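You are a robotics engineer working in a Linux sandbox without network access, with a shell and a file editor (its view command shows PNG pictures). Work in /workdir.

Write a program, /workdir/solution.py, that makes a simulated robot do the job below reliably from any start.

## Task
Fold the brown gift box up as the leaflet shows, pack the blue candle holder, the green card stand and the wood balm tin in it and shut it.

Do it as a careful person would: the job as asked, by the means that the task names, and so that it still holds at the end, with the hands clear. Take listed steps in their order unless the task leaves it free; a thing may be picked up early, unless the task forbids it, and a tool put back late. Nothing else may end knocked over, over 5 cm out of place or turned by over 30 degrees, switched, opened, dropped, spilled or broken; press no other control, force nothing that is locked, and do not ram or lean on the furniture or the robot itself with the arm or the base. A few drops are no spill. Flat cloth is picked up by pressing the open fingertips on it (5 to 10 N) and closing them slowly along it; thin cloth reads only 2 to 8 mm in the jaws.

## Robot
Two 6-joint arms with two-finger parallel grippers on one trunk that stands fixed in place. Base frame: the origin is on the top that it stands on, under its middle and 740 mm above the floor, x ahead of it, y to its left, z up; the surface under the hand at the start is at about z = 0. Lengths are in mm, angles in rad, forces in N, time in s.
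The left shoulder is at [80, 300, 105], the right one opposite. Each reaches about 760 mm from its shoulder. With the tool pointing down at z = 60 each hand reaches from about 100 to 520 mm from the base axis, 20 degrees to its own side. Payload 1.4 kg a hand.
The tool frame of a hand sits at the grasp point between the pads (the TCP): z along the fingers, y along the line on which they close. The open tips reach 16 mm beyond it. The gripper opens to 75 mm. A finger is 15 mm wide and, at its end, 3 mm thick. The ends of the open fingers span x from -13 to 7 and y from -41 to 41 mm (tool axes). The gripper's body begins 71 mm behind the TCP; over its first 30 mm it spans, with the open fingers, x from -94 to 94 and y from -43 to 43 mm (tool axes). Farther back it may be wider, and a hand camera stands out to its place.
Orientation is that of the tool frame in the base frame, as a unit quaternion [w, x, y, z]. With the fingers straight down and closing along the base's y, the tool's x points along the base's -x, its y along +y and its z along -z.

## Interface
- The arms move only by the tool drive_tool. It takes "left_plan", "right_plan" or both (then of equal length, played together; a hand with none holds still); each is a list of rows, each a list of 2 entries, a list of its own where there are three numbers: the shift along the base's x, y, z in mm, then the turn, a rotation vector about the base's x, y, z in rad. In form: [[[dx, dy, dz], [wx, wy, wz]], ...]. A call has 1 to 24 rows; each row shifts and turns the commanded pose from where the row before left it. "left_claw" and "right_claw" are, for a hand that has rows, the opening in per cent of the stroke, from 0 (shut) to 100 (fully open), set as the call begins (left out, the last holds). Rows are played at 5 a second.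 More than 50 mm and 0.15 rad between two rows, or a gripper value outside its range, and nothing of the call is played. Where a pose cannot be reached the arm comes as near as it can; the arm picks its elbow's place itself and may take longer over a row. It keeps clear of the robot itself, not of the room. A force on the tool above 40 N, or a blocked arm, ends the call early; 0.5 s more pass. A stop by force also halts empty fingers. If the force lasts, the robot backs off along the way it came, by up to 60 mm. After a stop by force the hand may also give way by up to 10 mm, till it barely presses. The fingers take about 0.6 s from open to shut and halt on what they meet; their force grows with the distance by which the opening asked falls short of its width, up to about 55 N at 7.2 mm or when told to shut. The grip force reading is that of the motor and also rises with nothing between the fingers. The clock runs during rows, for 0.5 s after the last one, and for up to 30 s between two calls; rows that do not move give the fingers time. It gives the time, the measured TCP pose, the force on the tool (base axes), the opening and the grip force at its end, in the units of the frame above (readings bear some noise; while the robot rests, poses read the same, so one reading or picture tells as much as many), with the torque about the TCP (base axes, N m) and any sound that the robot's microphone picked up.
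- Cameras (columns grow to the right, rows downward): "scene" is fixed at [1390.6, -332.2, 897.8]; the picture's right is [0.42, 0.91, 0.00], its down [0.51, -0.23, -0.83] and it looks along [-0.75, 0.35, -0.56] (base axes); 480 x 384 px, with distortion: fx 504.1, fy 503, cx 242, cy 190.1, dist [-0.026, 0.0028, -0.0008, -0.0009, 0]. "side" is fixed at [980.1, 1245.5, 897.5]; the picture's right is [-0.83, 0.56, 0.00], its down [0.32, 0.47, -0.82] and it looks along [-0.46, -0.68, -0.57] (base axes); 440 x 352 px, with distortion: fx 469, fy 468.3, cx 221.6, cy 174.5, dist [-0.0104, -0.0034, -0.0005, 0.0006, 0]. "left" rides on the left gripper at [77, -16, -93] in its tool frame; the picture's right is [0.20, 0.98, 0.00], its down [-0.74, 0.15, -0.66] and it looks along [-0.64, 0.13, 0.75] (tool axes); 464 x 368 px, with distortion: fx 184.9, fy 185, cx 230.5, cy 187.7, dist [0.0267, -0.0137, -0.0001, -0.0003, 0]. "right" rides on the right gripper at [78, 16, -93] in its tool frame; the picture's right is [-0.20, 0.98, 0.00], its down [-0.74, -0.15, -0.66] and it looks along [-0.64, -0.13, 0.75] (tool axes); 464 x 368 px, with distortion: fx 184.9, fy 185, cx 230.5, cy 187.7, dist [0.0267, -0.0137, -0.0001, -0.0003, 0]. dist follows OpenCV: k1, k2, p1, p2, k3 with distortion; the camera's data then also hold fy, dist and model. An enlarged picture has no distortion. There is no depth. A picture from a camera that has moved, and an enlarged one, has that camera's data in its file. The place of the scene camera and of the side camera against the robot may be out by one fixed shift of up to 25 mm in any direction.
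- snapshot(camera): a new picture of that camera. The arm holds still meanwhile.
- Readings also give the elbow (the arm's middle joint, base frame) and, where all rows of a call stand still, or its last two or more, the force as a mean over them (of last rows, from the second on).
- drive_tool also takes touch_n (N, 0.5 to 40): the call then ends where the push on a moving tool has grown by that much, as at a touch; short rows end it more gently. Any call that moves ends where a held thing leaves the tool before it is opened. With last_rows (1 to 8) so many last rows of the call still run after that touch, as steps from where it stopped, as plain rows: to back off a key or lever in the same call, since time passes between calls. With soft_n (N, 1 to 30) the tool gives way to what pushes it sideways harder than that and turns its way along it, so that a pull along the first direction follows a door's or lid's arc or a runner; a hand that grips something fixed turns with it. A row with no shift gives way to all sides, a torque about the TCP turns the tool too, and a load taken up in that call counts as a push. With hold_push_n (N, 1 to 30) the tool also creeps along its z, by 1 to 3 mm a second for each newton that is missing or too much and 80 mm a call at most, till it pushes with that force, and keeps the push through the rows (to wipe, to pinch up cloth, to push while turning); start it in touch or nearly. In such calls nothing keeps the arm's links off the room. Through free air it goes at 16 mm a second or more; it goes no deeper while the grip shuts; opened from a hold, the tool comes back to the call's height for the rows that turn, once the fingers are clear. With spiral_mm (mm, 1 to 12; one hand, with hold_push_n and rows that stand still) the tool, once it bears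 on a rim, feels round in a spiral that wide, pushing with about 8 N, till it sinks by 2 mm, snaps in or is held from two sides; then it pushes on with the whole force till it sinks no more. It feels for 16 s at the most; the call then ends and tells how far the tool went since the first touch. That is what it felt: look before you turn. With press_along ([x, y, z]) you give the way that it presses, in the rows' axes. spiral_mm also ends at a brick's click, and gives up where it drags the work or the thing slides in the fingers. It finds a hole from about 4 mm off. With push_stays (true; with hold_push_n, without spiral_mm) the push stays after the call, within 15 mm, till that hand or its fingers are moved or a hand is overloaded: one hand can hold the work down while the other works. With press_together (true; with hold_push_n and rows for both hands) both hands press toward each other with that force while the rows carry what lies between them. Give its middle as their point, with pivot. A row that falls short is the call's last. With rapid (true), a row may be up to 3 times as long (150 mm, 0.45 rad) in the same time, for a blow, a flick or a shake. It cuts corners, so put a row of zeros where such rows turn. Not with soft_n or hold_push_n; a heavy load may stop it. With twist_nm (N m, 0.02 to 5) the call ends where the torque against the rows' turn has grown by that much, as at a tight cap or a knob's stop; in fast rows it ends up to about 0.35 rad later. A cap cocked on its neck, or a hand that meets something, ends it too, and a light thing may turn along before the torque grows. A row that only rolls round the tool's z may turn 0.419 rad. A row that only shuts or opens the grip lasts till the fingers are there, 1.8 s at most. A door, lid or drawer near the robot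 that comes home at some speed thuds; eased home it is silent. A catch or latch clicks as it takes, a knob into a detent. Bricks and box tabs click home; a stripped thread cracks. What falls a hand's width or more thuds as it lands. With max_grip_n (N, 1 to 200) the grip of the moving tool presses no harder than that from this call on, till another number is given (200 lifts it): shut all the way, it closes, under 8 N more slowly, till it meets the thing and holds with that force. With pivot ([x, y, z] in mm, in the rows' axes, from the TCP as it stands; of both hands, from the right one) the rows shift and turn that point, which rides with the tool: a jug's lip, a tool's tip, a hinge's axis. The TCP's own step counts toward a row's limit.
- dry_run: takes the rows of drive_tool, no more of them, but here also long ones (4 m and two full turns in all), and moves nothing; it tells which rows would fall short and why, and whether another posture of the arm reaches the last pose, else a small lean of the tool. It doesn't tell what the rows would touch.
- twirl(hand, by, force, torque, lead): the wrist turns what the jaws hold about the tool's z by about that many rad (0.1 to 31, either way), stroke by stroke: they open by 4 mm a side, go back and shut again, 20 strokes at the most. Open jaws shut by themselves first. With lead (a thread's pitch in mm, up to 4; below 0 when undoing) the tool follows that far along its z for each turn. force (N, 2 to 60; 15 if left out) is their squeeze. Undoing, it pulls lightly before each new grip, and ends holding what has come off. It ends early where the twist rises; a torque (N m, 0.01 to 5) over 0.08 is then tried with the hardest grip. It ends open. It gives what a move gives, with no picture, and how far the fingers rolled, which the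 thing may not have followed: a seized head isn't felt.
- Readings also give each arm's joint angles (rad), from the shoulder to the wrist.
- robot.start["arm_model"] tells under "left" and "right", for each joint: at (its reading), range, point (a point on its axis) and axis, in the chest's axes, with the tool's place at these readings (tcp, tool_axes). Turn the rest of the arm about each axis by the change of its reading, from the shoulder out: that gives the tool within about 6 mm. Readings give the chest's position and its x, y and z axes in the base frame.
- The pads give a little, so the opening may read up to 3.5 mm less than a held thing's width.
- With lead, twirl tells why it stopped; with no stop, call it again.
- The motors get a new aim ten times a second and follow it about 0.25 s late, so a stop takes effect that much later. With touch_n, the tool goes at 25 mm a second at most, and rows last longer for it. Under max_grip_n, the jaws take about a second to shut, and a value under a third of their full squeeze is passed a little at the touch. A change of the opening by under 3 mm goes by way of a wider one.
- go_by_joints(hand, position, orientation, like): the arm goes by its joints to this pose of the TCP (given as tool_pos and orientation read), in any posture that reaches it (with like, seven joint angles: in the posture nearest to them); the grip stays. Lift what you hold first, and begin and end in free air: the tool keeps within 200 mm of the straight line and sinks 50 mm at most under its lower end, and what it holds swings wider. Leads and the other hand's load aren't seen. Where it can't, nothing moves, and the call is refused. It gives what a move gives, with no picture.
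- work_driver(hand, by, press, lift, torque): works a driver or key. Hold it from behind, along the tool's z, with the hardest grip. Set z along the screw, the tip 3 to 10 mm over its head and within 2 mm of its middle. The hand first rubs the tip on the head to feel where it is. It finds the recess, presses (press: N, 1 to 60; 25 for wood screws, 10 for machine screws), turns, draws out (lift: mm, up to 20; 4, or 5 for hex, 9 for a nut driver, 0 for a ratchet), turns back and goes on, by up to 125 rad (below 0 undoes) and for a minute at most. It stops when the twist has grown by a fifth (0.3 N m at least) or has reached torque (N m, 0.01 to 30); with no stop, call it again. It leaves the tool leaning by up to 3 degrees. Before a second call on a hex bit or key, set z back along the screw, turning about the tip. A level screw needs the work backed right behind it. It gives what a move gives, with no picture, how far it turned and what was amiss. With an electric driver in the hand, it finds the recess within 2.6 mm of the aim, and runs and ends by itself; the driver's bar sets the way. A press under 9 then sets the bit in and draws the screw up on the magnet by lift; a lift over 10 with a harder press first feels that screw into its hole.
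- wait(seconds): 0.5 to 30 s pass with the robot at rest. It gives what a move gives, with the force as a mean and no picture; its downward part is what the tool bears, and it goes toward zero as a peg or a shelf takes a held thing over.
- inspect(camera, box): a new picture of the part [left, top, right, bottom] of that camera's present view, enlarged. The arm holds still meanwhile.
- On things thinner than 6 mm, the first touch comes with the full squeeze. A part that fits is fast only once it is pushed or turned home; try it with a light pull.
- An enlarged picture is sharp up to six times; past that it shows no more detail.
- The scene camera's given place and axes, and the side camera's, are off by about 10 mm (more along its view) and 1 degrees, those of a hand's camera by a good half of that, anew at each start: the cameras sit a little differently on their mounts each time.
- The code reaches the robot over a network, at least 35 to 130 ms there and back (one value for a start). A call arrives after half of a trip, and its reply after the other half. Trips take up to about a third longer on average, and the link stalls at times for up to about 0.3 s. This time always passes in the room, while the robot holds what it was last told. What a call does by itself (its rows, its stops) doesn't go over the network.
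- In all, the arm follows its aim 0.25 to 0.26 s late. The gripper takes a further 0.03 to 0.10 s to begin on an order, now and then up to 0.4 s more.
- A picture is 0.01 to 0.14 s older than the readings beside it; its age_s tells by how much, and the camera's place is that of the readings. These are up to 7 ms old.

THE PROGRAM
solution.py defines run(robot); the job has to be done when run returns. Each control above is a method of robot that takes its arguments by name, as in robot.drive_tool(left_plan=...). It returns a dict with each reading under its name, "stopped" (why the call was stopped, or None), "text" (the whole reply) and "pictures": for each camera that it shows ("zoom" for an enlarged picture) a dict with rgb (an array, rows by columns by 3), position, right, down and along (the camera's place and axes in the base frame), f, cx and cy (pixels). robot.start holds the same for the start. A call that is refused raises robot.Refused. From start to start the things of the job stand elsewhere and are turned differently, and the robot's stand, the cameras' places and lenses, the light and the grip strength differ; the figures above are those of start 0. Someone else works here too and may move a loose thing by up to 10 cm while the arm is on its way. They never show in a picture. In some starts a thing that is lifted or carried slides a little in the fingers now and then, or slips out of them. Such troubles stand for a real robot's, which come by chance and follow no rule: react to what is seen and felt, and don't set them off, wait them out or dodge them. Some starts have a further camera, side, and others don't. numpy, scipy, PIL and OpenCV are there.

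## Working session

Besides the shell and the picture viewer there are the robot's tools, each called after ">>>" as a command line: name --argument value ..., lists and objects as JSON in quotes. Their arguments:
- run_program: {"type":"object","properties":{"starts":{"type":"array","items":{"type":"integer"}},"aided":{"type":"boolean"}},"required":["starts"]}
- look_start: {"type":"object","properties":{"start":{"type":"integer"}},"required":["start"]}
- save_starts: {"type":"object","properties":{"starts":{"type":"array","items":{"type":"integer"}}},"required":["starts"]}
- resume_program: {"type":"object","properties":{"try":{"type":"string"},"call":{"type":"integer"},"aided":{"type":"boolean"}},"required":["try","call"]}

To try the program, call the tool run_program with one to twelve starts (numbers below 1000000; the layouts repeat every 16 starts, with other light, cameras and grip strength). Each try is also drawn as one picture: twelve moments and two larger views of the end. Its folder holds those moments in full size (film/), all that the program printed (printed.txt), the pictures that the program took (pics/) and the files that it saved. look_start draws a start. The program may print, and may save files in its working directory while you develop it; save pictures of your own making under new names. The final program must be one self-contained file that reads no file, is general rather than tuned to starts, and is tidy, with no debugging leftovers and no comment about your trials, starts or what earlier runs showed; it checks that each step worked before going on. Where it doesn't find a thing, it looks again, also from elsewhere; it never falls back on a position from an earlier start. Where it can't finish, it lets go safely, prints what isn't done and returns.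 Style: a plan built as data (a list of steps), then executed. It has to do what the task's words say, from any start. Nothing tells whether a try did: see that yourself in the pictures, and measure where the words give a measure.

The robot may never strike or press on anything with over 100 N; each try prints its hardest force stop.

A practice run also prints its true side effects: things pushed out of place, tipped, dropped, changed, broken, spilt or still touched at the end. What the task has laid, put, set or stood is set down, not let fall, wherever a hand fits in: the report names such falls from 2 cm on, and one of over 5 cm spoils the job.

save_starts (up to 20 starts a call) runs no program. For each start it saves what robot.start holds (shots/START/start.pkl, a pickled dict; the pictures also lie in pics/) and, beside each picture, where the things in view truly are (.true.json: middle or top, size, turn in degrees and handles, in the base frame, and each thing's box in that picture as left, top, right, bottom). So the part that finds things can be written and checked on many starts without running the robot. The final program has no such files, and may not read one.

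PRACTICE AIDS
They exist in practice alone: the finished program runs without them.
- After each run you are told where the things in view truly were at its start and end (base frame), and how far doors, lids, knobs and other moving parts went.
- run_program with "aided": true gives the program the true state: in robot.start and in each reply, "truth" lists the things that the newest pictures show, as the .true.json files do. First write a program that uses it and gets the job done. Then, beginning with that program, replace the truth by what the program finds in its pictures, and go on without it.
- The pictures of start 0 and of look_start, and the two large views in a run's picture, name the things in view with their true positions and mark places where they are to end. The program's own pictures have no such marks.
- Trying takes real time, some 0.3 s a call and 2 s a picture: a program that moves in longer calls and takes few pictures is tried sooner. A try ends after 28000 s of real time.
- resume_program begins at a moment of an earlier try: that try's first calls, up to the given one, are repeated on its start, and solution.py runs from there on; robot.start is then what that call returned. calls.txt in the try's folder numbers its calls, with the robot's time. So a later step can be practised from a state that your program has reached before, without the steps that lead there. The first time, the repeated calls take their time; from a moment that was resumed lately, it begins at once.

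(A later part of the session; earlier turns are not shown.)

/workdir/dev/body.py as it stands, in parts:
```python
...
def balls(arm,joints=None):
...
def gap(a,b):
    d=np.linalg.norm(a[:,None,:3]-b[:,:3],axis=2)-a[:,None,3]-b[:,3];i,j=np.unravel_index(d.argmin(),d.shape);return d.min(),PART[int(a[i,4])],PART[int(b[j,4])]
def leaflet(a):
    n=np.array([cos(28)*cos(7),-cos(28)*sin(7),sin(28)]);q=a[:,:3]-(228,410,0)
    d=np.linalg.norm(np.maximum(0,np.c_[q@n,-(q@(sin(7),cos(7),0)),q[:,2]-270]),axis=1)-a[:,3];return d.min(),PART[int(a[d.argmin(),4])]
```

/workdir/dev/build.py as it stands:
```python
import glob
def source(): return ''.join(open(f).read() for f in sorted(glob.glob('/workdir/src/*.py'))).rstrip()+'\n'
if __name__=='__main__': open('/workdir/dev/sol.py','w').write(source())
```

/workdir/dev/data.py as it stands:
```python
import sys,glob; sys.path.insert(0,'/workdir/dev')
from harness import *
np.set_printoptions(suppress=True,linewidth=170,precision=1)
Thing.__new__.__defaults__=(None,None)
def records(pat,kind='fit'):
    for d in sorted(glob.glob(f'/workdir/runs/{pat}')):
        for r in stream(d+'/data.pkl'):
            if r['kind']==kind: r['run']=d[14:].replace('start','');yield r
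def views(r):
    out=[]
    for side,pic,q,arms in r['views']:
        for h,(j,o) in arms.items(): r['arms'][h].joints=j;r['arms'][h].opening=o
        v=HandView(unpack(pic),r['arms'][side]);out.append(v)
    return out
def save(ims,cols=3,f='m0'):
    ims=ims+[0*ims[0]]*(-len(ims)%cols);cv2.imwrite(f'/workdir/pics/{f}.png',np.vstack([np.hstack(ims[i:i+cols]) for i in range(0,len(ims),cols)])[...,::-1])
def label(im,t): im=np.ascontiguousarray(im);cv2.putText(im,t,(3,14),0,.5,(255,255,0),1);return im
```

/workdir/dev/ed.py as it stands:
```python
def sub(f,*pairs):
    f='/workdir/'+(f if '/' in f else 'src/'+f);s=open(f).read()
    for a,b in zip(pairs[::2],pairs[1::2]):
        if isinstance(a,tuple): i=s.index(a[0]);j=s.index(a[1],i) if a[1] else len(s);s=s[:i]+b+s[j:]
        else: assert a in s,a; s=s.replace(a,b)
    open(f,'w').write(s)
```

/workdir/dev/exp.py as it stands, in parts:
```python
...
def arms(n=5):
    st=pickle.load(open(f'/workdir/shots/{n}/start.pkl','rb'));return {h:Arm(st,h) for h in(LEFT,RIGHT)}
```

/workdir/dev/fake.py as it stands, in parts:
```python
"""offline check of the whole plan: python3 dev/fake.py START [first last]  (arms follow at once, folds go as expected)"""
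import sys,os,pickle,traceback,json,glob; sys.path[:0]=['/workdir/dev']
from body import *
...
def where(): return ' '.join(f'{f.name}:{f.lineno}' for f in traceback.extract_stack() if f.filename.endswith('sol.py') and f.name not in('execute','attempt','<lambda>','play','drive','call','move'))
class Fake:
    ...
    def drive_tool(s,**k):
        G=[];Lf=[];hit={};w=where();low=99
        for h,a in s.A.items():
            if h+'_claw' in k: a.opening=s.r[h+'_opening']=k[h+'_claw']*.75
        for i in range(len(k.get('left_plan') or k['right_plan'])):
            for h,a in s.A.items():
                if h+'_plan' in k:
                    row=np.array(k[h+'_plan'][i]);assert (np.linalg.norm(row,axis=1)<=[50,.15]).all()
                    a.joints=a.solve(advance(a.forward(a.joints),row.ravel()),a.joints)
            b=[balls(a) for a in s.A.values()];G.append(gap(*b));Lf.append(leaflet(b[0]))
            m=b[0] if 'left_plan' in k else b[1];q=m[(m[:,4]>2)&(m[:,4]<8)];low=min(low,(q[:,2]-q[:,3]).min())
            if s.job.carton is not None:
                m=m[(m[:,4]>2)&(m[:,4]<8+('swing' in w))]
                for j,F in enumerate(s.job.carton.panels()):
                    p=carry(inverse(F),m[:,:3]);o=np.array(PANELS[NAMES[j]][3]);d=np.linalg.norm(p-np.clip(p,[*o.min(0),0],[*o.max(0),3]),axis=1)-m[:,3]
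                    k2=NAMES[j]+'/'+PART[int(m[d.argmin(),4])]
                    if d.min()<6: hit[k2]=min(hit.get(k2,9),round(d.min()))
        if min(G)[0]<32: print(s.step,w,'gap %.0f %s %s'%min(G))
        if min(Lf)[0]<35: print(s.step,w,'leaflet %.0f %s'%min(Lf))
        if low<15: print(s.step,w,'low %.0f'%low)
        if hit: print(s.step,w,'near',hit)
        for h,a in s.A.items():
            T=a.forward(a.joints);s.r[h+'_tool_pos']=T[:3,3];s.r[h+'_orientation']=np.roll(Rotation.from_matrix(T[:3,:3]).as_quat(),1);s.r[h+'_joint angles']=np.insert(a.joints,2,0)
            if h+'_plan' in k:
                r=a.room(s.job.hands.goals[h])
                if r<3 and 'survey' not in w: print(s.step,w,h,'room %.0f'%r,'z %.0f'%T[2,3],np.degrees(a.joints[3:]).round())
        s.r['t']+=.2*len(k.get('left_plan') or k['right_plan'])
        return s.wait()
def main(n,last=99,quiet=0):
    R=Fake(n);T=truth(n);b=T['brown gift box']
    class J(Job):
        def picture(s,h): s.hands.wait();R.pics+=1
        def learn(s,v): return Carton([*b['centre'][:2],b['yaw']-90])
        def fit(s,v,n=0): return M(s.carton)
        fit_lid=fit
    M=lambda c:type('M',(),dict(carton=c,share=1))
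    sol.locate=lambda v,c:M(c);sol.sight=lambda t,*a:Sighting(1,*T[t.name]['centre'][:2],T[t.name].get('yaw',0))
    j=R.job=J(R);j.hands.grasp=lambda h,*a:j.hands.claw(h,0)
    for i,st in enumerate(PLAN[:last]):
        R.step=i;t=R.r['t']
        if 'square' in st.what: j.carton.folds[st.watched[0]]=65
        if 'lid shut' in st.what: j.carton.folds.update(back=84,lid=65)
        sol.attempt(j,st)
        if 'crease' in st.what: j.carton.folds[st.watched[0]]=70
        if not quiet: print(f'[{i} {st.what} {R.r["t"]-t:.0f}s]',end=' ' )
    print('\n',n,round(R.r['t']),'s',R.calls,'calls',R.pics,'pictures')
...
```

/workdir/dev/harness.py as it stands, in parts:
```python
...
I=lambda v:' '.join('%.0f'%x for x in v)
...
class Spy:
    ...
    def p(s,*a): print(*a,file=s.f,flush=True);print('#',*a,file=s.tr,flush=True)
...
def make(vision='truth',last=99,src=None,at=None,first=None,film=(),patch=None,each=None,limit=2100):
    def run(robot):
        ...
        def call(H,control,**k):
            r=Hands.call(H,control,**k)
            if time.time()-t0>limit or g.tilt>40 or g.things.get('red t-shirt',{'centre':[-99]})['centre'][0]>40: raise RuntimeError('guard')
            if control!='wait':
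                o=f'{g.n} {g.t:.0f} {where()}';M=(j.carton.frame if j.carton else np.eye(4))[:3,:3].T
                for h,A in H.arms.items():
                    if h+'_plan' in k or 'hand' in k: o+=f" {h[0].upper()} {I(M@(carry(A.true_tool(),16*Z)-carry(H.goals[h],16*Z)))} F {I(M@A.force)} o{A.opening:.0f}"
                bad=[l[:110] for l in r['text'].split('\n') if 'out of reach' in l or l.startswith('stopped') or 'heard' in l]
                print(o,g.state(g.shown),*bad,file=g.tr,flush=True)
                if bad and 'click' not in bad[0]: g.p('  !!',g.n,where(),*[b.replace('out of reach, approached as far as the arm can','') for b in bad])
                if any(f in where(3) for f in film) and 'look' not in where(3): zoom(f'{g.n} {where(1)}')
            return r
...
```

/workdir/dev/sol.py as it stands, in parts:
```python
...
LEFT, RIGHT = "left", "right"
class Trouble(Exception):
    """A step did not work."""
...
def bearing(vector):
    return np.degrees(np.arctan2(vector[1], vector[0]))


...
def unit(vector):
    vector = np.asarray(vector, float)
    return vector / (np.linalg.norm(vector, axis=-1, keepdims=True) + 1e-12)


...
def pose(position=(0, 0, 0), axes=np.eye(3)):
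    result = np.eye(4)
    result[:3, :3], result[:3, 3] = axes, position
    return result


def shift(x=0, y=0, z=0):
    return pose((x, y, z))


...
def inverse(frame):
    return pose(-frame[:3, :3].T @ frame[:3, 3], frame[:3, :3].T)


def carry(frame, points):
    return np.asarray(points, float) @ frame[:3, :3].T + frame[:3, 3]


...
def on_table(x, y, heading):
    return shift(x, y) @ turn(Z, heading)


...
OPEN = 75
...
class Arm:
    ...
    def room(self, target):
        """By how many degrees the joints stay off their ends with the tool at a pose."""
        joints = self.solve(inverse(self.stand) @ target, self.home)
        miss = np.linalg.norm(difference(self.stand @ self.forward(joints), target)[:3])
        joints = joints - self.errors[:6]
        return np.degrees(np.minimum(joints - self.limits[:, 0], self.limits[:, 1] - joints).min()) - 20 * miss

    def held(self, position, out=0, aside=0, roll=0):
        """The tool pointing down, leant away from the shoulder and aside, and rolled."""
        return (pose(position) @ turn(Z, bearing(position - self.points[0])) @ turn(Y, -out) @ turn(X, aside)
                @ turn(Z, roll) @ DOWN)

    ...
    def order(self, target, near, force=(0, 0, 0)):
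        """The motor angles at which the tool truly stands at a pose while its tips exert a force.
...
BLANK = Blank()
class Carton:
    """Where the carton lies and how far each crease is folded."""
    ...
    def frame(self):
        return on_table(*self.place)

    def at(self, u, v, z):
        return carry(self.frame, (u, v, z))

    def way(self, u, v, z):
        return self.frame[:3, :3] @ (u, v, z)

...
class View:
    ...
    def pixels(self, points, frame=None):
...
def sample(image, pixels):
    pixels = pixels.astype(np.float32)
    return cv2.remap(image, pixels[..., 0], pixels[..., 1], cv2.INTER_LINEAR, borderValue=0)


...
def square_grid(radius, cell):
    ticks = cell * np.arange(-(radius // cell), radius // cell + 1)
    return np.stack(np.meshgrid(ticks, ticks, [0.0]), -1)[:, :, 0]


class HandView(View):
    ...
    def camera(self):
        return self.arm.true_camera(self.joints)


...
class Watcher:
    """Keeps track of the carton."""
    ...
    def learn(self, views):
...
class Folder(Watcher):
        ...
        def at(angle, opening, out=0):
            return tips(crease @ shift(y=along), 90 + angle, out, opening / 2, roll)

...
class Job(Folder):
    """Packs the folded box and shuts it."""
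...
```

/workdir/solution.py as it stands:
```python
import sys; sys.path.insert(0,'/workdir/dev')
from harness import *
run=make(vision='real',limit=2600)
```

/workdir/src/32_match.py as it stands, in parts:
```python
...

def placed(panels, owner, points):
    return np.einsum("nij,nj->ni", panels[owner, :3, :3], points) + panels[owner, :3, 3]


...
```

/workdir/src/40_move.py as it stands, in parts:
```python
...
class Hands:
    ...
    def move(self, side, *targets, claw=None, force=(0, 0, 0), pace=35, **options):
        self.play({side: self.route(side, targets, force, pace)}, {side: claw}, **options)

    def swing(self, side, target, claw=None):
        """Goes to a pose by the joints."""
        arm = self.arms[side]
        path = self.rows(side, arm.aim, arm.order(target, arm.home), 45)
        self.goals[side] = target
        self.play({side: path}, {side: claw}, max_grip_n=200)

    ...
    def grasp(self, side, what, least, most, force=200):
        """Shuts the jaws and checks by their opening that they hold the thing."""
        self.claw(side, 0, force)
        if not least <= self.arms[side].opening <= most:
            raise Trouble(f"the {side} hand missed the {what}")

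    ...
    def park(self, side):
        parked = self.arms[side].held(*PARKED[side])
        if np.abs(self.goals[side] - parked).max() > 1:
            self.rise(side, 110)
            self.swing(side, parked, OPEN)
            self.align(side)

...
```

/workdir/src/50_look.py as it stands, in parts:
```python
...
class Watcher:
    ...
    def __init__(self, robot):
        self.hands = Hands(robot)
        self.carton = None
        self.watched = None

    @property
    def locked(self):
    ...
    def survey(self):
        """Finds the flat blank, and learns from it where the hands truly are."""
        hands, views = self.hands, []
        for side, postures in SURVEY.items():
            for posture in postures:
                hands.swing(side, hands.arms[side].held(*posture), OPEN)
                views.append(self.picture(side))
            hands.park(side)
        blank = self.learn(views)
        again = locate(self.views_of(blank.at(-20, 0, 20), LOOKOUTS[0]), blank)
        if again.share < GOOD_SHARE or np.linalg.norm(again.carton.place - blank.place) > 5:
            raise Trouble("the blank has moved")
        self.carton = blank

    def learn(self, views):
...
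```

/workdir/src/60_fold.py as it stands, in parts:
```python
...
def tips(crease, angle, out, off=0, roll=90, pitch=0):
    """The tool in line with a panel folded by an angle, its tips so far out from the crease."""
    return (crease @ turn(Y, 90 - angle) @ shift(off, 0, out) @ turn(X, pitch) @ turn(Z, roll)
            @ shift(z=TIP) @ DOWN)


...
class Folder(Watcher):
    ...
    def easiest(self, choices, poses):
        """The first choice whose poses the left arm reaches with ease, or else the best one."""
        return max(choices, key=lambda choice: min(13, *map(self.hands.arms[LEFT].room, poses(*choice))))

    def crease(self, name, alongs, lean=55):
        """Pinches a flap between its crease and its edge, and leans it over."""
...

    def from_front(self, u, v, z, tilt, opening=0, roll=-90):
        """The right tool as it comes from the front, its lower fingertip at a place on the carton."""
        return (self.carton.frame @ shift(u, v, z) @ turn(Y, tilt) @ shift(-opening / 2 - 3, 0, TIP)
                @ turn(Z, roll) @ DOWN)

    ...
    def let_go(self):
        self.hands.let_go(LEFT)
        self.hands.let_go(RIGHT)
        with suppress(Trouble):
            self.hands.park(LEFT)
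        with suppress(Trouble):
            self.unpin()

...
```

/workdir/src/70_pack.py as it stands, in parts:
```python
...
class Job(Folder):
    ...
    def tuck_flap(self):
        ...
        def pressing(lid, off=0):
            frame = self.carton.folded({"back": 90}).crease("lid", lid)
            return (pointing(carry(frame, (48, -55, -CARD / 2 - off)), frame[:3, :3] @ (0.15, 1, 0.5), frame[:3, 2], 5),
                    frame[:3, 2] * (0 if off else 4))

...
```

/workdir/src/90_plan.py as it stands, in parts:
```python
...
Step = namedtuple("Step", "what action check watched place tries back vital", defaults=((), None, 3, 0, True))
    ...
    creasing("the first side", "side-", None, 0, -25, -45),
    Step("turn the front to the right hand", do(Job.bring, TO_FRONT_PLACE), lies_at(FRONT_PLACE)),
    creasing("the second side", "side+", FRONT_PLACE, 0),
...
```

```bash
cd /workdir; cat > /tmp/e.py <<'E'
import sys; sys.path.insert(0,'/workdir/dev')
from ed import sub
sub('70_pack.py','frame[:3, :3] @ (0.15, 1, 0.5), frame[:3, 2], 5),','self.carton.way(0.15, -1, -0.5), -Z, 5),')
E
python3 /tmp/e.py; python3 dev/build.py; python3 dev/fake.py 4 99 1 | grep -E "^2[4]|^ " | cut -c1-160
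cat > /tmp/a.py <<'E'
import sys; sys.path.insert(0,'/workdir/dev')
from data import *
import json
r=next(records('064_start3','learn'));V=views(r);print(r['truth'].place,r['things'].get('red t-shirt'))
P=np.array([20,180,0.])
g=square_grid(230,1)[::-1,::-1].transpose(1,0,2)+P
best=sorted(V,key=lambda v:-(sample(v.clear,v.pixels(g[130:330,130:330],v.camera)).mean()/np.linalg.norm(v.camera[:3,3]-P)))
im=[sample(v.rgb,v.pixels(g,v.camera))[:460,:460] for v in best[:3]]+[cv2.resize(v.rgb,(460,460)) for v in best[:3]]
save(im)
E
python3 /tmp/a.py; ls shots/3/pics shots/19/pics; cat runs/064_start3/out.txt | cut -c1-150 | head -20; cat runs/063_start3/out.txt | cut -c1-150 | head
```

```text
 4 980 s 606 calls 133 pictures
[282. 260.   6.] None
shots/19/pics:
000_left.json
000_left.png
000_left.true.json
000_right.json
000_right.png
000_right.true.json
000_scene.json
000_scene.png
000_scene.true.json
000_side.json
000_side.png
000_side.true.json

shots/3/pics:
000_left.json
000_left.png
000_left.true.json
000_right.json
000_right.png
000_right.true.json
000_scene.json
000_scene.png
000_scene.true.json
000_side.json
000_side.png
000_side.true.json
shares 92 91 95 97 99 100 99 96 77 93 91 96 86 90 81 81 85 91 93 95 100 99 99 89
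gauge [-5.4  0.3 -0.1]
0 find the blank n83 t109 c8 | 282 260 6 
  try 3 12
1 crease the first side n101 t137 c0 | 282 256 5 s-=10
  !! 110 crease:798 stopped in row 1 (left hand): the held thing left the tool; the commanded pose is now the measured one
1 crease the first side n120 t167 c0 | 282 259 5 s-=33
1 crease the first side n138 t196 c0 | 280 248 5 s-=70
2 turn the front to the  n155 t228 c0 | 378 323 -101 
  try 2 18
3 crease the second side n171 t251 c0 | 382 321 -100 s+=6
3 crease the second side n189 t281 c0 | 376 322 -101 s+=29
3 crease the second side n207 t312 c0 | 384 317 -100 s+=69
4 stand the first side u n225 t345 c0 | 390 316 -101 
4 stand the first side u n240 t372 c0 | 400 312 -104 s-=73
5 stand the second side  n277 t435 c1 | 367 323 -104 s+=79
5 stand the second side  n292 t461 c0 | 366 324 -104 s+=82
6 turn the second back e n307 t486 c0 | 368 324 -104 be+=83
7 turn the second front  n322 t512 c0 | 373 321 -105 fe+=83
8 turn the first back ea n337 t538 c0 | 372 322 -105 be-=84
shares 92 92 96 95 99 100 99 97 79 94 91 96 86 89 82 81 82 90 91 94 99 100 99 90
gauge [-5.1  0.3 -0.1]
0 find the blank n80 t108 c8 | 282 260 6 
1 crease the first side n95 t135 c0 | 280 263 6 s-=15
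  !! 103 crease:781 stopped in row 1 (left hand): the force on the tool passed its limit at 40 N (the readings are from after the 
  > crease the first side: stopped in row 1 (left hand): the force on the tool passed its limit at 40 N (the readings are fr
1 crease the first side n117 t168 c0 | 280 263 6 s-=34
1 crease the first side n132 t194 c0 | 279 263 6 s-=72
2 turn the front to the  n148 t225 c0 | 377 318 -102 
3 crease the second side n163 t249 c0 | 365 320 -104 s+=10
```

View /workdir/pics/m0.png

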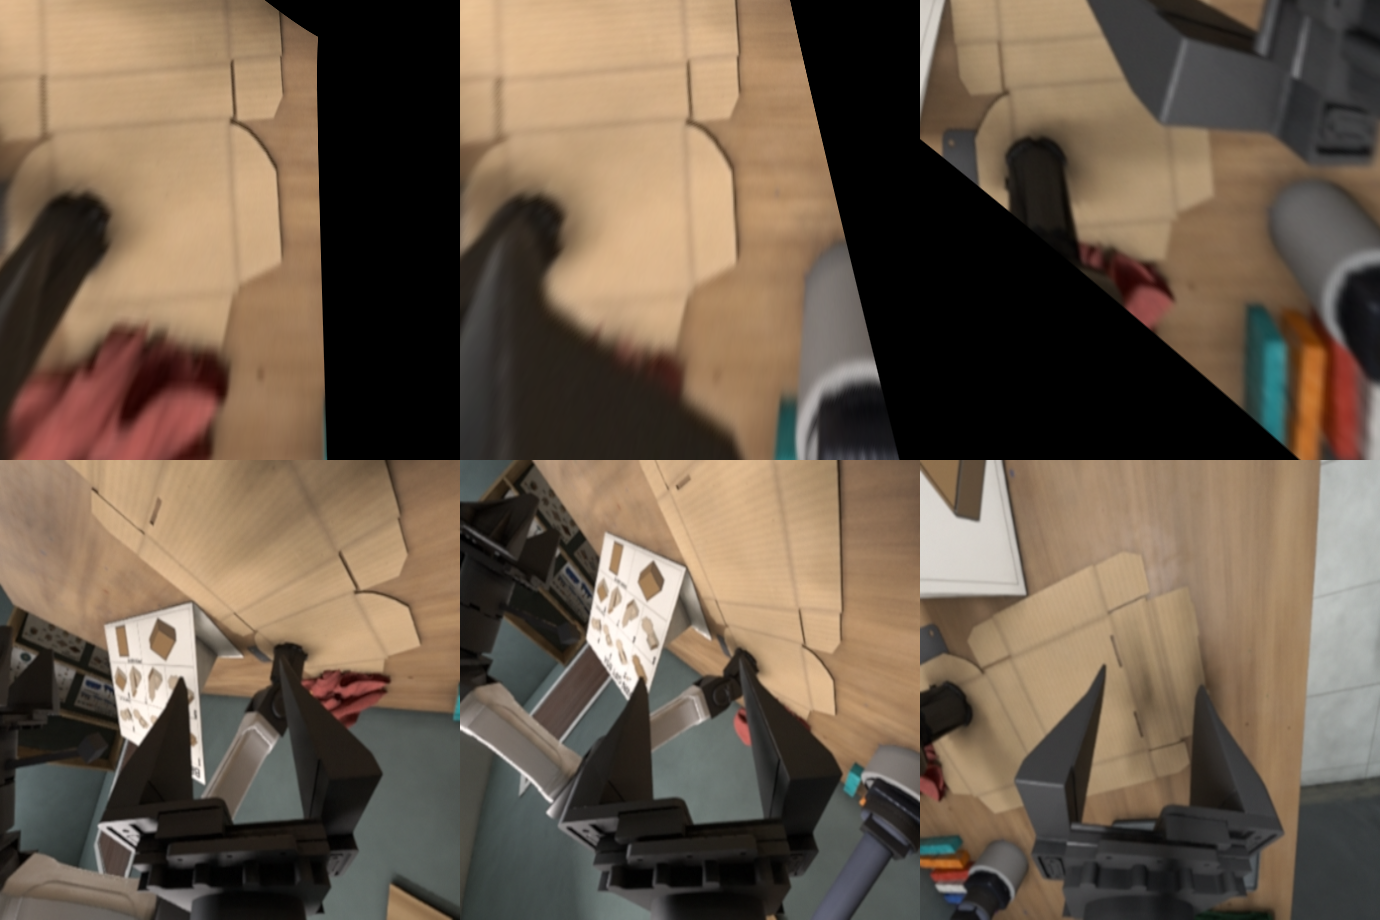

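```bash
cd /workdir; cat > /tmp/e.py <<'E'
import sys; sys.path.insert(0,'/workdir/dev')
from ed import sub
sub('32_match.py','''def placed(''','''def overlaid(views, blank):
    """The points on the rim of the flat blank over which something of another colour lies."""
    rim, votes = carry(blank.frame, (BLANK.points - 3 * BLANK.outward)[BLANK.cut]), 0
    for view in views:
        pixels = view.pixels(rim, view.camera)[None]
        votes += sample(view.clear, pixels)[0] * np.sign(np.abs(sample(view.hue, pixels)[0]) - 0.13)
    return rim[votes > 1.5]


def placed(''')
E
python3 /tmp/e.py; python3 dev/build.py; cat > /tmp/a.py <<'E'
import sys; sys.path.insert(0,'/workdir/dev')
from data import *
for r in records('06[3-8]_start*','learn'):
    if r['truth'].place[0]>345: continue
    V=views(r);w=Watcher.__new__(Watcher);w.hands=type('H',(),{'arms':r['arms']});c=w.learn(V);o=overlaid(V,c)
    print(r['run'],I(c.at(-323,0,0)),len(o),carry(inverse(c.frame),o)[:,:2].round().tolist() if len(o) else '')
print(r['arms']['left'].limits)
E
python3 /tmp/a.py; grep -h -A12 '"red t-shirt"' shots/3/pics/*.true.json | tr -d ' \n' | cut -c1-600
```

```text
063_12 -14 134 0 0 
063_3 -44 227 0 13 [[-320.0, 43.0], [-320.0, 39.0], [-320.0, 35.0], [-320.0, 31.0], [-320.0, 27.0], [-320.0, 23.0], [-320.0, 18.0], [-320.0, 14.0], [-320.0, 10.0], [-320.0, 6.0], [-320.0, 2.0], [-320.0, -6.0], [-320.0, -10.0]]
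063_5 37 122 0 0 
064_12 -14 134 0 0 
064_3 -44 227 0 12 [[-320.0, 43.0], [-320.0, 39.0], [-320.0, 35.0], [-320.0, 31.0], [-320.0, 27.0], [-320.0, 23.0], [-320.0, 18.0], [-320.0, 14.0], [-320.0, 10.0], [-320.0, 6.0], [-320.0, 2.0], [-320.0, -10.0]]
064_5 37 122 0 0 
065_12 -14 134 0 0 
065_3 -44 227 0 13 [[-320.0, 43.0], [-320.0, 39.0], [-320.0, 35.0], [-320.0, 31.0], [-320.0, 27.0], [-320.0, 23.0], [-320.0, 18.0], [-320.0, 14.0], [-320.0, 10.0], [-320.0, 6.0], [-320.0, 2.0], [-320.0, -6.0], [-320.0, -10.0]]
065_6 -20 148 0 0 
066_101 36 120 0 0 
066_103 9 194 0 0 
067_113 23 257 0 0 
067_118 -21 148 0 2 [[-320.0, 63.0], [-320.0, 63.0]]
067_124 -14 135 0 0 
068_129 24 256 0 0 
068_133 36 121 0 0 
068_134 -21 149 0 0 
068_135 8 194 0 0 
[[-2.6  3. ]
 [-1.5  2.1]
 [ 0.   3.1]
 [-1.5  1.5]
 [ 0.   3.1]
 [-2.1  2.1]]
```

```bash
cd /workdir; cat > /tmp/a.py <<'E'
import sys; sys.path.insert(0,'/workdir/dev')
from data import *
im=[]
def top(v,c,t):
    g=carry(c.frame,square_grid(115,.5)[::-1,::-1].transpose(1,0,2)+[-350,0,3]);a=sample(v.rgb,v.pixels(g,v.camera))[:460,:460].copy()
    o=np.array(PANELS['flap'][3]);cv2.polylines(a,[np.int32(230-2*(o-[-350,0])[:,::-1])],1,(0,255,0));return label(a,t)
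r=next(records('064_start3','learn'));V=views(r);w=Watcher.__new__(Watcher);w.hands=type('H',(),{'arms':r['arms']});c=w.learn(V)
def red(a): return ((a[...,0]>1.7*a[...,1])&(a[...,0]>50)).sum()
im+=sorted([top(v,c,str(i)) for i,v in enumerate(V)],key=lambda a:-red(a))[:3]
o=[]
for r in list(records('064_start3','fit'))[4:14]:
    o+=[top(v,r['truth'],str(r['n'])) for v in views(r)]
save(im+sorted(o,key=lambda a:-red(a))[:3])
E
python3 /tmp/a.py
```

```text
(no output)
```

View /workdir/pics/m0.png

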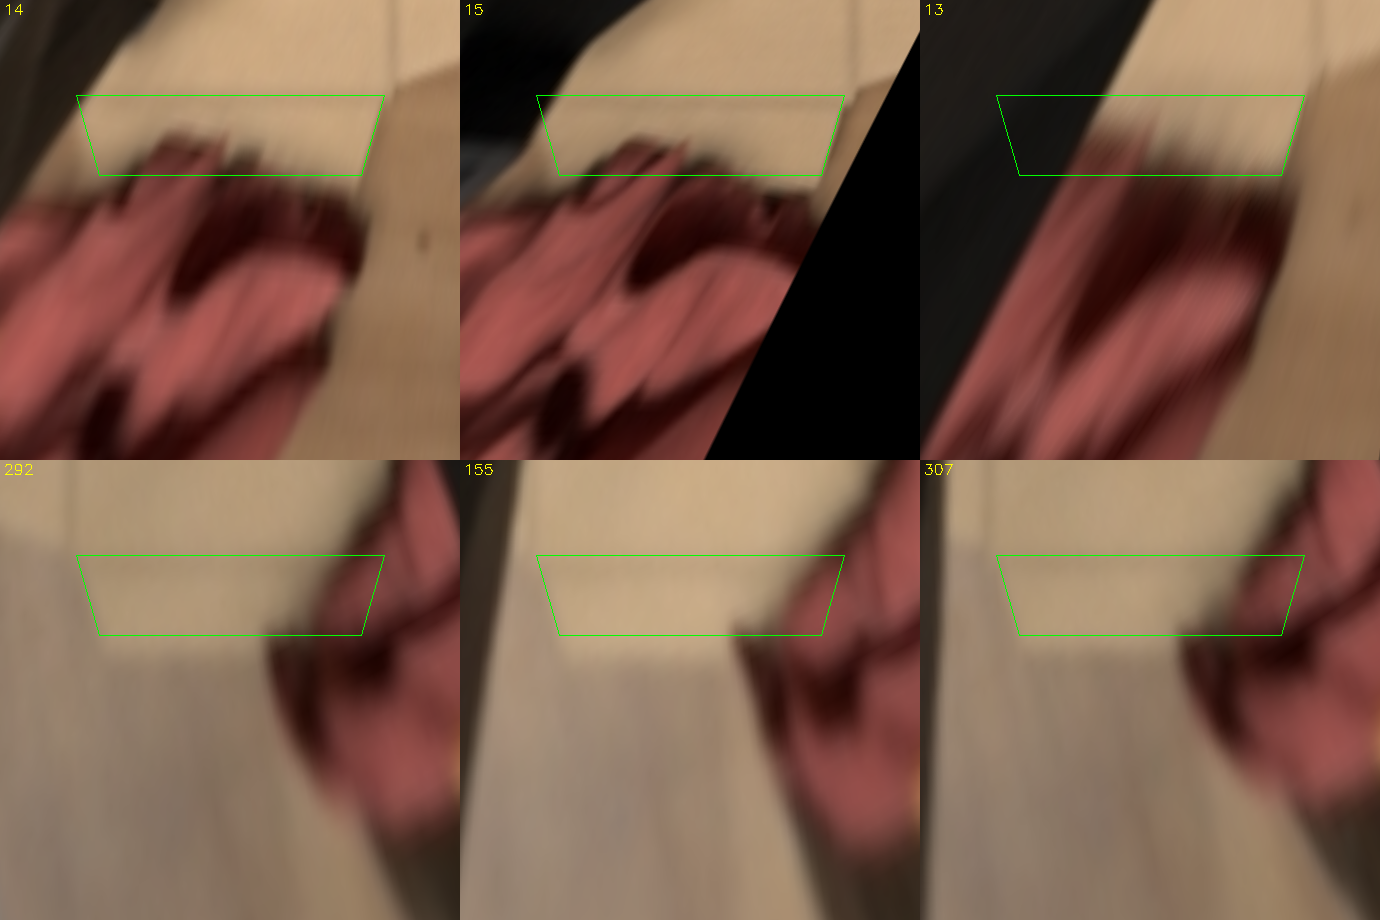

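```bash
cd /workdir; cat > /tmp/e.py <<'E'
import sys; sys.path.insert(0,'/workdir/dev')
from ed import sub
sub('50_look.py','''        self.watched = None
''','''        self.watched = None
        self.overlap = None  # where on the blank something lies over its rim
''','''        self.carton = blank
''','''        self.carton, covered = blank, overlaid(views, blank)
        if len(covered) > 5:
            self.overlap = carry(inverse(blank.frame), np.median(covered, 0))
''')
sub('60_fold.py','''    def from_front(''','''    def draw_out(self):
        """The left hand holds down what lies over the blank's rim, while the right one draws the blank away."""
        hands, carton = self.hands, self.carton
        away = carton.way(*unit(self.overlap * [-1, -1, 0]))
        beyond = on_table(*(carton.at(*self.overlap) - 24 * away)[:2], bearing(away))
        roll, = self.easiest([(180,), (0,)], lambda r: [tips(beyond, 90, 5, 0, r)])
        over, ahead = tips(beyond, 90, 110, 0, roll), hands.arms[LEFT].held((250, 260, 130))
        grip = tips(carton.crease("side-", 0) @ shift(y=-35), carton.folds["side-"], 24, 0, -90, 20)
        hands.swing(LEFT, ahead, OPEN)
        hands.swing(LEFT, over)
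        try:
            hands.move(LEFT, tips(beyond, 90, 25, 0, roll), pace=15)
            hands.move(LEFT, tips(beyond, 90, 5, 0, roll), force=(0, 0, -12), pace=5)
            hands.swing(RIGHT, grip @ shift(z=-50), 36)
            hands.move(RIGHT, grip, pace=15)
            hands.grasp(RIGHT, "side", 0.8, 13)
            hands.move(RIGHT, shift(z=2) @ grip, pose(75 * away + 2 * Z) @ grip, pace=8, carrying=True)
            carton.place[:2] += 75 * away[:2]
            self.overlap = None
        finally:
            hands.let_go(RIGHT)
            hands.park(RIGHT)
            hands.move(LEFT, over, pace=15)
            hands.swing(LEFT, ahead)

    def from_front(''')
sub('90_plan.py','''    Step("turn the front to''','''    Step("free the blank from what lies on it", Job.draw_out, lambda job: job.overlap is None, ["side-"], vital=False),
    Step("turn the front to''')
sub('dev/fake.py',"sol.locate=lambda","sol.overlaid=lambda v,c:[c.at(-320,18,3)]*9*(n==3);sol.locate=lambda")
sub('dev/fake.py',"        if low<15:","        if 'draw_out' in w: B=b[0];print(w[:13],'self',gap(B[B[:,4]<2],B[B[:,4]>2]),'pole',np.hypot(*B[:,:2].T).min().round(),*[np.degrees(a.joints).round() for a in s.A.values()])\n        if low<15:")
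E
python3 /tmp/e.py; python3 dev/build.py; python3 dev/fake.py 3 4 1 | cut -c1-200; python3 - <<'E'
import json,glob
for f in glob.glob('/workdir/shots/*/pics/*.true.json'):
    j=json.load(open(f));T={t['name']:t for t in (j if isinstance(j,list) else j['things'])}
    if 'brown gift box lid flap' in T: print({k:v for k,v in T['brown gift box lid flap'].items() if k in('centre','size')},T['brown gift box']['centre']);break
E
```

```text
0 survey:876 views_of:904 swing:778 leaflet 34 stalk
draw_out:1064 self (np.float64(38.13106191967766), 'upper', 'stalk') pole 300.0 [ 12.  -8. 110.  77.  90.  -0.] [  4. -13. 107.  61.  90.  -0.]
draw_out:1065 self (np.float64(9.986901589947621), 'upper', 'stalk') pole 215.0 [161. -21. 121.  80.  90. -17.] [  4. -13. 107.  61.  90.  -0.]
draw_out:1067 self (np.float64(-19.153936701889826), 'upper', 'stalk') pole 215.0 [161. -19. 139.  59.  90. -17.] [  4. -13. 107.  61.  90.  -0.]
draw_out:1068 self (np.float64(-24.23664697123868), 'upper', 'stalk') pole 215.0 [161. -17. 143.  54.  90. -17.] [  4. -13. 107.  61.  90.  -0.]
draw_out:1076 self (np.float64(-24.23664697123868), 'upper', 'stalk') pole 215.0 [161. -17. 143.  54.  90. -17.] [  4. -13. 105.  63.  90.  -0.]
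draw_out:1076 self (np.float64(-24.23664697123868), 'upper', 'stalk') pole 215.0 [161. -17. 143.  54.  90. -17.] [  4. -13. 104.  64.  90.  -0.]
draw_out:1076 self (np.float64(-24.23664697123868), 'upper', 'stalk') pole 215.0 [161. -17. 143.  54.  90. -17.] [  4. -14.  94.  75.  90.  -0.]
draw_out:1077 self (np.float64(-24.23664697123868), 'upper', 'stalk') pole 215.0 [161. -17. 143.  54.  90. -17.] [  4. -13. 107.  61.  90.  -0.]
draw_out:1078 self (np.float64(9.984392209204785), 'upper', 'stalk') pole 215.0 [161. -21. 121.  80.  90. -17.] [  4. -13. 107.  61.  90.  -0.]
draw_out:1079 self (np.float64(38.095769851470365), 'upper', 'stalk') pole 300.0 [ 12.  -8. 111.  77.  90.  -0.] [  4. -13. 107.  61.  90.  -0.]
free the blank from what lies on it: the right hand does not reach there
2 let_go:1110 let_go:815 left room -3 z 192 [84. 90. -0.]
2 look:925 views_of:904 swing:778 left room 2 z 153 [ 85. 113.  68.]

 3 185 s 122 calls 36 pictures
```

```bash
cd /workdir; cat > /tmp/a.py <<'E'
import sys; sys.path.insert(0,'/workdir/dev')
from fake import *
R=Fake(3);j=Job(R);a=j.hands.arms[RIGHT];L=j.hands.arms[LEFT];c=Carton((280,258,6))
for al,pitch,roll,ang in product((-35,35),(-20,0,20),(90,-90),(70,60)):
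    g=tips(c.crease('side-',0)@shift(y=al),ang,24,0,roll,pitch);r=[a.room(T) for T in(g@shift(z=-50),g,pose(c.way(110,-6,2))@g,pose(c.way(110,-6,2))@g@shift(z=-50))]
    if min(r)>-5: print(al,pitch,roll,ang,I(r),I(g[:3,3]))
b=on_table(*c.at(-344,18,0)[:2],3)
for ang,roll in product((90,100,110),(90,-90,-75,75)):
    T=tips(b,ang,5,0,roll)
    try: q=L.order(T,L.home)
    except Trouble: continue
    B=balls(L,q);print(ang,roll,I([L.room(T)]),I(np.degrees(q)),gap(B[B[:,4]<2],B[B[:,4]>2]),leaflet(B))
E
python3 /tmp/a.py
```

```text
Traceback (most recent call last):
  File "/tmp/a.py", line 6, in <module>
    if min(r)>-5: print(al,pitch,roll,ang,I(r),I(g[:3,3]))
                                          ^
NameError: name 'I' is not defined
```

```bash
cd /workdir; sed -i '2a I=lambda v:" ".join("%.0f"%x for x in v)' /tmp/a.py; python3 /tmp/a.py | sed 's/np.float64//g' | sed -E 's/\.[0-9]+//g'
```

```text
-35 0 90 60 45 52 31 25 256 148 36
-35 20 90 70 47 54 44 40 250 154 38
-35 20 90 60 56 56 62 58 251 148 35
35 20 90 70 43 49 18 25 320 162 38
35 20 90 60 61 62 51 49 320 156 35
90 -90 29 140 -21 146 55 90 53 ((26), 'base', 'body') ((61), 'upper')
90 -75 27 137 -24 147 57 90 65 ((33), 'base', 'body') ((55), 'upper')
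100 -90 27 146 -11 140 60 95 59 ((43), 'base', 'body') ((84), 'upper')
100 -75 27 144 -14 141 61 96 73 ((47), 'base', 'finger') ((78), 'upper')
110 -90 23 150 -1 134 65 99 64 ((61), 'base', 'finger') ((87), 'base')
110 -75 22 149 -3 135 66 99 78 ((59), 'base', 'finger') ((87), 'base')
```

```bash
cd /workdir; cat > /tmp/e.py <<'E'
import sys; sys.path.insert(0,'/workdir/dev')
from ed import sub
sub('60_fold.py',('        beyond = on_table','        finally:\n            hands.let_go(RIGHT)'),'''        beyond = on_table(*(carton.at(*self.overlap) - 22 * away)[:2], bearing(away))
        pin, ahead = tips(beyond, 108, 5, 0, -90), hands.arms[LEFT].held((250, 260, 130))
        grip = tips(carton.crease("side-", 0) @ shift(y=20), 65, 22, 0, 90, 20)
        hands.swing(LEFT, ahead, 0)
        hands.swing(LEFT, shift(z=110) @ pin)
        try:
            hands.swing(RIGHT, grip @ shift(z=-50), 36)
            hands.move(RIGHT, grip, pace=15)
            hands.move(LEFT, shift(z=20) @ pin, pace=15)
            hands.move(LEFT, pin, force=(0, 0, -12), pace=5)
            hands.grasp(RIGHT, "side", 0.8, 13)
            hands.move(RIGHT, shift(z=2) @ grip, pose(110 * away + 2 * Z) @ grip, pace=10, carrying=True)
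            carton.place[:2] += 110 * away[:2]
            self.overlap = None
''','hands.move(LEFT, over, pace=15)','hands.move(LEFT, shift(z=110) @ pin, pace=15)')
sub('dev/harness.py',"if any(f in where(3)","if 'draw_out' in where(1) and control!='wait': g.p('  draw',o[:90],g.things.get('red t-shirt',{}).get('centre'))\n                if any(f in where(3)")
E
python3 /tmp/e.py; python3 dev/build.py; python3 dev/fake.py 3 4 1 | sed 's/np.float64//g' | sed -E 's/\.[0-9]+//g' | cut -c1-200 | awk 'NR<5||NR>12'; sed -i "/if 'draw_out' in w/d" dev/fake.py
cat > solution.py <<'E'
import sys; sys.path.insert(0,'/workdir/dev')
from harness import *
def patch(j,g):
    x=round(g.place[0]);J=type(j);n={'pass':0,'lid':0}
    if x in(344,364):
        def on_flap(s,lid,fold=114,off=0):
            if off==15 and fold==45: n['pass']+=1
            bad='shut' in where(1) and n['pass']<=(1 if x==344 else 3)
            return Job.on_flap(s,lid,84 if bad and fold==114 else fold,off)
        J.on_flap=on_flap
    if x==338:
        def hold_lid(s):
            Job.hold_lid(s);n['lid']+=1
            if n['lid']==1: raise Trouble('injected')
        J.hold_lid=hold_lid
run=make(vision='real',limit=2500,patch=patch,film=('draw_out',))
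E
```

```text
0 survey:876 views_of:904 swing:778 leaflet 34 stalk
draw_out:1063 self ((38), 'upper', 'stalk') pole 300 [ 12.  -8. 110.  77.  90.  -0.] [  4. -13. 107.  61.  90.  -0.]
draw_out:1064 self ((67), 'base', 'finger') pole 184 [150. -24. 122.  85.  98.  64.] [  4. -13. 107.  61.  90.  -0.]
2 draw_out:1064 swing:778 left room -3 z 131 [85. 98. 64.]
draw_out:1075 self ((54), 'base', 'body') pole 180 [150.  -4. 136.  64.  98.  64.] [48. 45. 54. 49. 86. 47.]
draw_out:1075 self ((54), 'base', 'body') pole 180 [150.  -4. 136.  64.  98.  64.] [48. 46. 48. 54. 86. 47.]
draw_out:1076 self ((54), 'base', 'body') pole 180 [150.  -4. 136.  64.  98.  64.] [  4. -13. 107.  61.  90.  -0.]
draw_out:1077 self ((67), 'base', 'finger') pole 184 [150. -24. 122.  85.  98.  64.] [  4. -13. 107.  61.  90.  -0.]
2 draw_out:1077 left room -3 z 131 [85. 98. 64.]
draw_out:1078 self ((38), 'upper', 'stalk') pole 300 [ 12.  -8. 110.  77.  90.  -0.] [  4. -13. 107.  61.  90.  -0.]

 3 177 s 112 calls 34 pictures
```

>>> run_program --starts '[131,145,148,149,130,139,128,137,140]' --aided true

```text
start 131: the program ran to its end; ended at 250 s after 191 calls; force stops 0; side effects: tee red was pushed out of place; carton left side is still touched; picture: runs/069_start131/film.png
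truly, at the start (base frame, mm): brown gift box middle [282.0, 260.0, 2.0], turned 96.0 degrees; blue candle holder middle [315.0, -10.0, 14.0], turned 86.0 degrees; brown gift box inside top [280.0, 260.0, 3.0], turned 96.0 degrees; green card stand middle [399.0, -16.0, 14.0], turned 86.0 degrees; wood balm tin middle [484.0, -22.0, 14.0], turned 86.0 degrees; folded green t-shirt middle [455.0, -245.0, 31.0], turned 91.0 degrees; brown gift box front wall middle [388.0, 270.0, 2.0], turned to -0.0 degrees (shut 90.0, open 0.0); brown gift box wall top middle [416.0, 273.0, 2.0], turned to 0.0 degrees (shut 90.0, open 0.0); folded green t-shirt middle [445.0, -249.0, 10.0], turned 89.0 degrees; brown gift box inner wall middle [443.0, 276.0, 2.0], turned to 0.0 degrees (shut 90.0, open 0.0); brown gift box right front ear middle [378.0, 381.0, 2.0], turned to 0.0 degrees (shut 90.0, open 0.0); brown gift box left front ear middle [400.0, 160.0, 2.0], turned to 0.0 degrees (shut 90.0, open 0.0); brown gift box right side middle [271.0, 371.0, 2.0], turned to -0.0 degrees (shut 90.0, open 0.0); blue t-shirt middle [208.0, -283.0, 31.0], its own corners (two of the hem, then the upper outer ends) [[285.0, -276.0, 1.0], [213.0, -286.0, 1.0], [157.0, -182.0, 1.0], [262.0, -358.0, 1.0]], the middle of its top edge [123.0, -259.0, 5.0], 20% lying open; brown gift box left side middle [293.0, 149.0, 2.0], turned to 0.0 degrees (shut 90.0, open 0.0); brown gift box back wall middle [176.0, 249.0, 2.0], turned to 0.1 degrees (shut 90.0, open 0.0)
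truly, at the end (base frame, mm): brown gift box middle [386.0, 321.0, 2.0], turned -13.0 degrees; blue candle holder middle [315.0, -10.0, 14.0], turned 86.0 degrees; brown gift box inside top [387.0, 323.0, 3.0], turned -13.0 degrees; green card stand middle [399.0, -16.0, 14.0], turned 86.0 degrees; wood balm tin middle [484.0, -22.0, 14.0], turned 86.0 degrees; brown gift box left side middle [301.0, 340.0, 26.0], turned to 87.0 degrees (shut 90.0, open 0.0); brown gift box left back ear middle [324.0, 444.0, 26.0], turned to -0.9 degrees (shut 90.0, open 0.0); brown gift box back wall middle [410.0, 424.0, 2.0], turned to 0.1 degrees (shut 90.0, open 0.0); red t-shirt middle [245.0, 493.0, 20.0], its own corners (two of the hem, then the upper outer ends) [[51.0, 361.0, 3.0], [133.0, 394.0, 1.0], [333.0, 492.0, 5.0], [182.0, 533.0, 4.0]], the middle of its top edge [355.0, 644.0, 7.0], 34% lying open; brown gift box left front ear middle [276.0, 236.0, 26.0], turned to -0.8 degrees (shut 90.0, open 0.0); brown gift box front wall middle [363.0, 217.0, 2.0], turned to 0.8 degrees (shut 90.0, open 0.0); brown gift box left lid wing middle [335.0, 548.0, 3.0], turned to -0.0 degrees (shut 90.0, open 0.0); folded green t-shirt middle [455.0, -245.0, 31.0], turned 91.0 degrees; blue t-shirt middle [208.0, -283.0, 31.0], its own corners (two of the hem, then the upper outer ends) [[285.0, -276.0, 1.0], [213.0, -286.0, 1.0], [157.0, -182.0, 1.0], [262.0, -358.0, 1.0]], the middle of its top edge [123.0, -259.0, 5.0], 20% lying open; brown gift box lid middle [433.0, 523.0, 3.0], turned to 0.7 degrees (shut 90.0, open 0.0); brown gift box wall top middle [356.0, 190.0, 2.0], turned to 1.1 degrees (shut 90.0, open 0.0)
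truly, parts that move: brown gift box front wall turns from 90 (shut) to 0 (open) degrees: -0 at the start, -0 to 2.1 on the way, 0.8 at the end; brown gift box wall top turns from 90 (shut) to 0 (open) degrees: 0 at the start, -0.1 to 1.2 on the way, 1.1 at the end; brown gift box inner wall turns from 90 (shut) to 0 (open) degrees: 0 at the start, -0.1 to 0.8 on the way, 0.8 at the end; brown gift box right front ear turns from 90 (shut) to 0 (open) degrees: 0 at the start, 0 to 0 on the way, 0 at the end; brown gift box left front ear turns from 90 (shut) to 0 (open) degrees: 0 at the start, -3.9 to 0.5 on the way, -0.8 at the end; brown gift box right side turns from 90 (shut) to 0 (open) degrees: -0 at the start, -0 to 0.5 on the way, 0.5 at the end; brown gift box left side turns from 90 (shut) to 0 (open) degrees: 0 at the start, 0 to 137.1 on the way, 87 at the end; brown gift box back wall turns from 90 (shut) to 0 (open) degrees: 0.1 at the start, -4.8 to 0.7 on the way, 0.1 at the end

start 145: the program ran to its end; ended at 1378 s after 882 calls; force stops 2, the hardest at 40 N; side effects: none; picture: runs/069_start145/film.png
truly, at the start (base frame, mm): brown gift box middle [344.0, 231.0, 2.0], turned 86.0 degrees; blue candle holder middle [379.0, -5.0, 14.0], turned -91.0 degrees; brown gift box inside top [342.0, 231.0, 3.0], turned 86.0 degrees; green card stand middle [294.0, -4.0, 14.0], turned -91.0 degrees; wood balm tin middle [209.0, -3.0, 14.0], turned -91.0 degrees; folded green t-shirt middle [455.0, -245.0, 31.0], turned 91.0 degrees; folded green t-shirt middle [445.0, -249.0, 10.0], turned 89.0 degrees; brown gift box right side middle [350.0, 342.0, 2.0], turned to 0.0 degrees (shut 90.0, open 0.0); brown gift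 box right front ear middle [458.0, 335.0, 2.0], turned to -0.0 degrees (shut 90.0, open 0.0); brown gift box front wall middle [450.0, 225.0, 2.0], turned to -0.0 degrees (shut 90.0, open 0.0); brown gift box wall top middle [477.0, 223.0, 2.0], turned to -0.0 degrees (shut 90.0, open 0.0); brown gift box inner wall middle [505.0, 221.0, 2.0], turned to 0.0 degrees (shut 90.0, open 0.0); brown gift box right back ear middle [245.0, 348.0, 2.0], turned to 0.0 degrees (shut 90.0, open 0.0); brown gift box back wall middle [238.0, 238.0, 2.0], turned to -0.0 degrees (shut 90.0, open 0.0); blue t-shirt middle [208.0, -283.0, 31.0], its own corners (two of the hem, then the upper outer ends) [[285.0, -276.0, 1.0], [213.0, -286.0, 1.0], [157.0, -182.0, 1.0], [262.0, -358.0, 1.0]], the middle of its top edge [123.0, -259.0, 5.0], 20% lying open; brown gift box left side middle [337.0, 120.0, 2.0], turned to 0.0 degrees (shut 90.0, open 0.0)
truly, at the end (base frame, mm): brown gift box middle [293.0, 224.0, 2.0], turned -88.0 degrees; blue candle holder middle [266.0, 186.0, 13.0], turned -58.0 degrees; brown gift box inside top [295.0, 224.0, 3.0], turned -88.0 degrees; green card stand middle [294.0, 259.0, 13.0], turned 1.0 degrees; brown gift box lid middle [300.0, 224.0, 50.0], turned to 91.5 degrees (shut 90.0, open 0.0); brown gift box wall top middle [215.0, 221.0, 51.0], turned to 88.8 degrees (shut 90.0, open 0.0); brown gift box right lid wing middle [299.0, 146.0, 32.0], turned to 103.3 degrees (shut 90.0, open 0.0); brown gift box lid flap middle [223.0, 221.0, 30.0], turned to 88.5 degrees (shut 90.0, open 0.0); brown gift box right side middle [297.0, 137.0, 26.0], turned to 89.2 degrees (shut 90.0, open 0.0); brown gift box inner wall middle [219.0, 221.0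, 27.0], turned to 90.4 degrees (shut 90.0, open 0.0); brown gift box right front ear middle [217.0, 163.0, 26.0], turned to 89.6 degrees (shut 90.0, open 0.0); brown gift box front wall middle [212.0, 221.0, 26.0], turned to 89.4 degrees (shut 90.0, open 0.0); brown gift box right back ear middle [374.0, 167.0, 26.0], turned to 90.1 degrees (shut 90.0, open 0.0); blue t-shirt middle [208.0, -283.0, 31.0], its own corners (two of the hem, then the upper outer ends) [[285.0, -276.0, 1.0], [213.0, -286.0, 1.0], [157.0, -182.0, 1.0], [262.0, -358.0, 1.0]], the middle of its top edge [123.0, -259.0, 5.0], 20% lying open; brown gift box back wall middle [376.0, 227.0, 26.0], turned to 88.7 degrees (shut 90.0, open 0.0); brown gift box left front ear middle [213.0, 278.0, 26.0], turned to 89.6 degrees (shut 90.0, open 0.0)
truly, parts that move: brown gift box right side turns from 90 (shut) to 0 (open) degrees: 0 at the start, 0 to 149.5 on the way, 89.2 at the end; brown gift box right front ear turns from 90 (shut) to 0 (open) degrees: -0 at the start, -27.5 to 160.4 on the way, 89.6 at the end; brown gift box front wall turns from 90 (shut) to 0 (open) degrees: -0 at the start, -2.3 to 90.6 on the way, 89.4 at the end; brown gift box wall top turns from 90 (shut) to 0 (open) degrees: -0 at the start, -0.3 to 98.1 on the way, 88.8 at the end; brown gift box inner wall turns from 90 (shut) to 0 (open) degrees: 0 at the start, -0.2 to 105.4 on the way, 90.4 at the end; brown gift box right back ear turns from 90 (shut) to 0 (open) degrees: 0 at the start, -27.6 to 172 on the way, 90.1 at the end; brown gift box back wall turns from 90 (shut) to 0 (open) degrees: -0 at the start, -1.3 to 90.5 on the way, 88.7 at the end; brown gift box left side turns from 90 (shut) to 0 (open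) degrees: 0 at the start, 0 to 148.7 on the way, 89.2 at the end

start 148: the program ran to its end; ended at 1376 s after 883 calls; force stops 1, the hardest at 40 N; side effects: none; picture: runs/069_start148/film.png
truly, at the start (base frame, mm): brown gift box middle [364.0, 279.0, 2.0], turned 102.0 degrees; blue candle holder middle [362.0, -19.0, 14.0], turned -93.0 degrees; brown gift box inside top [362.0, 279.0, 3.0], turned 102.0 degrees; green card stand middle [277.0, -14.0, 14.0], turned -93.0 degrees; wood balm tin middle [192.0, -10.0, 14.0], turned -93.0 degrees; folded green t-shirt middle [455.0, -245.0, 31.0], turned 91.0 degrees; folded green t-shirt middle [445.0, -249.0, 10.0], turned 89.0 degrees; brown gift box front wall middle [468.0, 301.0, 2.0], turned to -0.0 degrees (shut 90.0, open 0.0); brown gift box wall top middle [495.0, 306.0, 2.0], turned to -0.0 degrees (shut 90.0, open 0.0); brown gift box right side middle [341.0, 388.0, 2.0], turned to 0.0 degrees (shut 90.0, open 0.0); brown gift box right front ear middle [446.0, 410.0, 2.0], turned to -0.0 degrees (shut 90.0, open 0.0); brown gift box inner wall middle [522.0, 312.0, 2.0], turned to -0.0 degrees (shut 90.0, open 0.0); brown gift box left side middle [386.0, 170.0, 2.0], turned to 0.0 degrees (shut 90.0, open 0.0); brown gift box left front ear middle [491.0, 192.0, 2.0], turned to -0.0 degrees (shut 90.0, open 0.0); brown gift box back wall middle [260.0, 258.0, 2.0], turned to -0.0 degrees (shut 90.0, open 0.0); blue t-shirt middle [208.0, -283.0, 31.0], its own corners (two of the hem, then the upper outer ends) [[285.0, -276.0, 1.0], [213.0, -286.0, 1.0], [157.0, -182.0, 1.0], [262.0, -358.0, 1.0]], the middle of its top edge [123.0, -259.0, 5.0], 20% lying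 open
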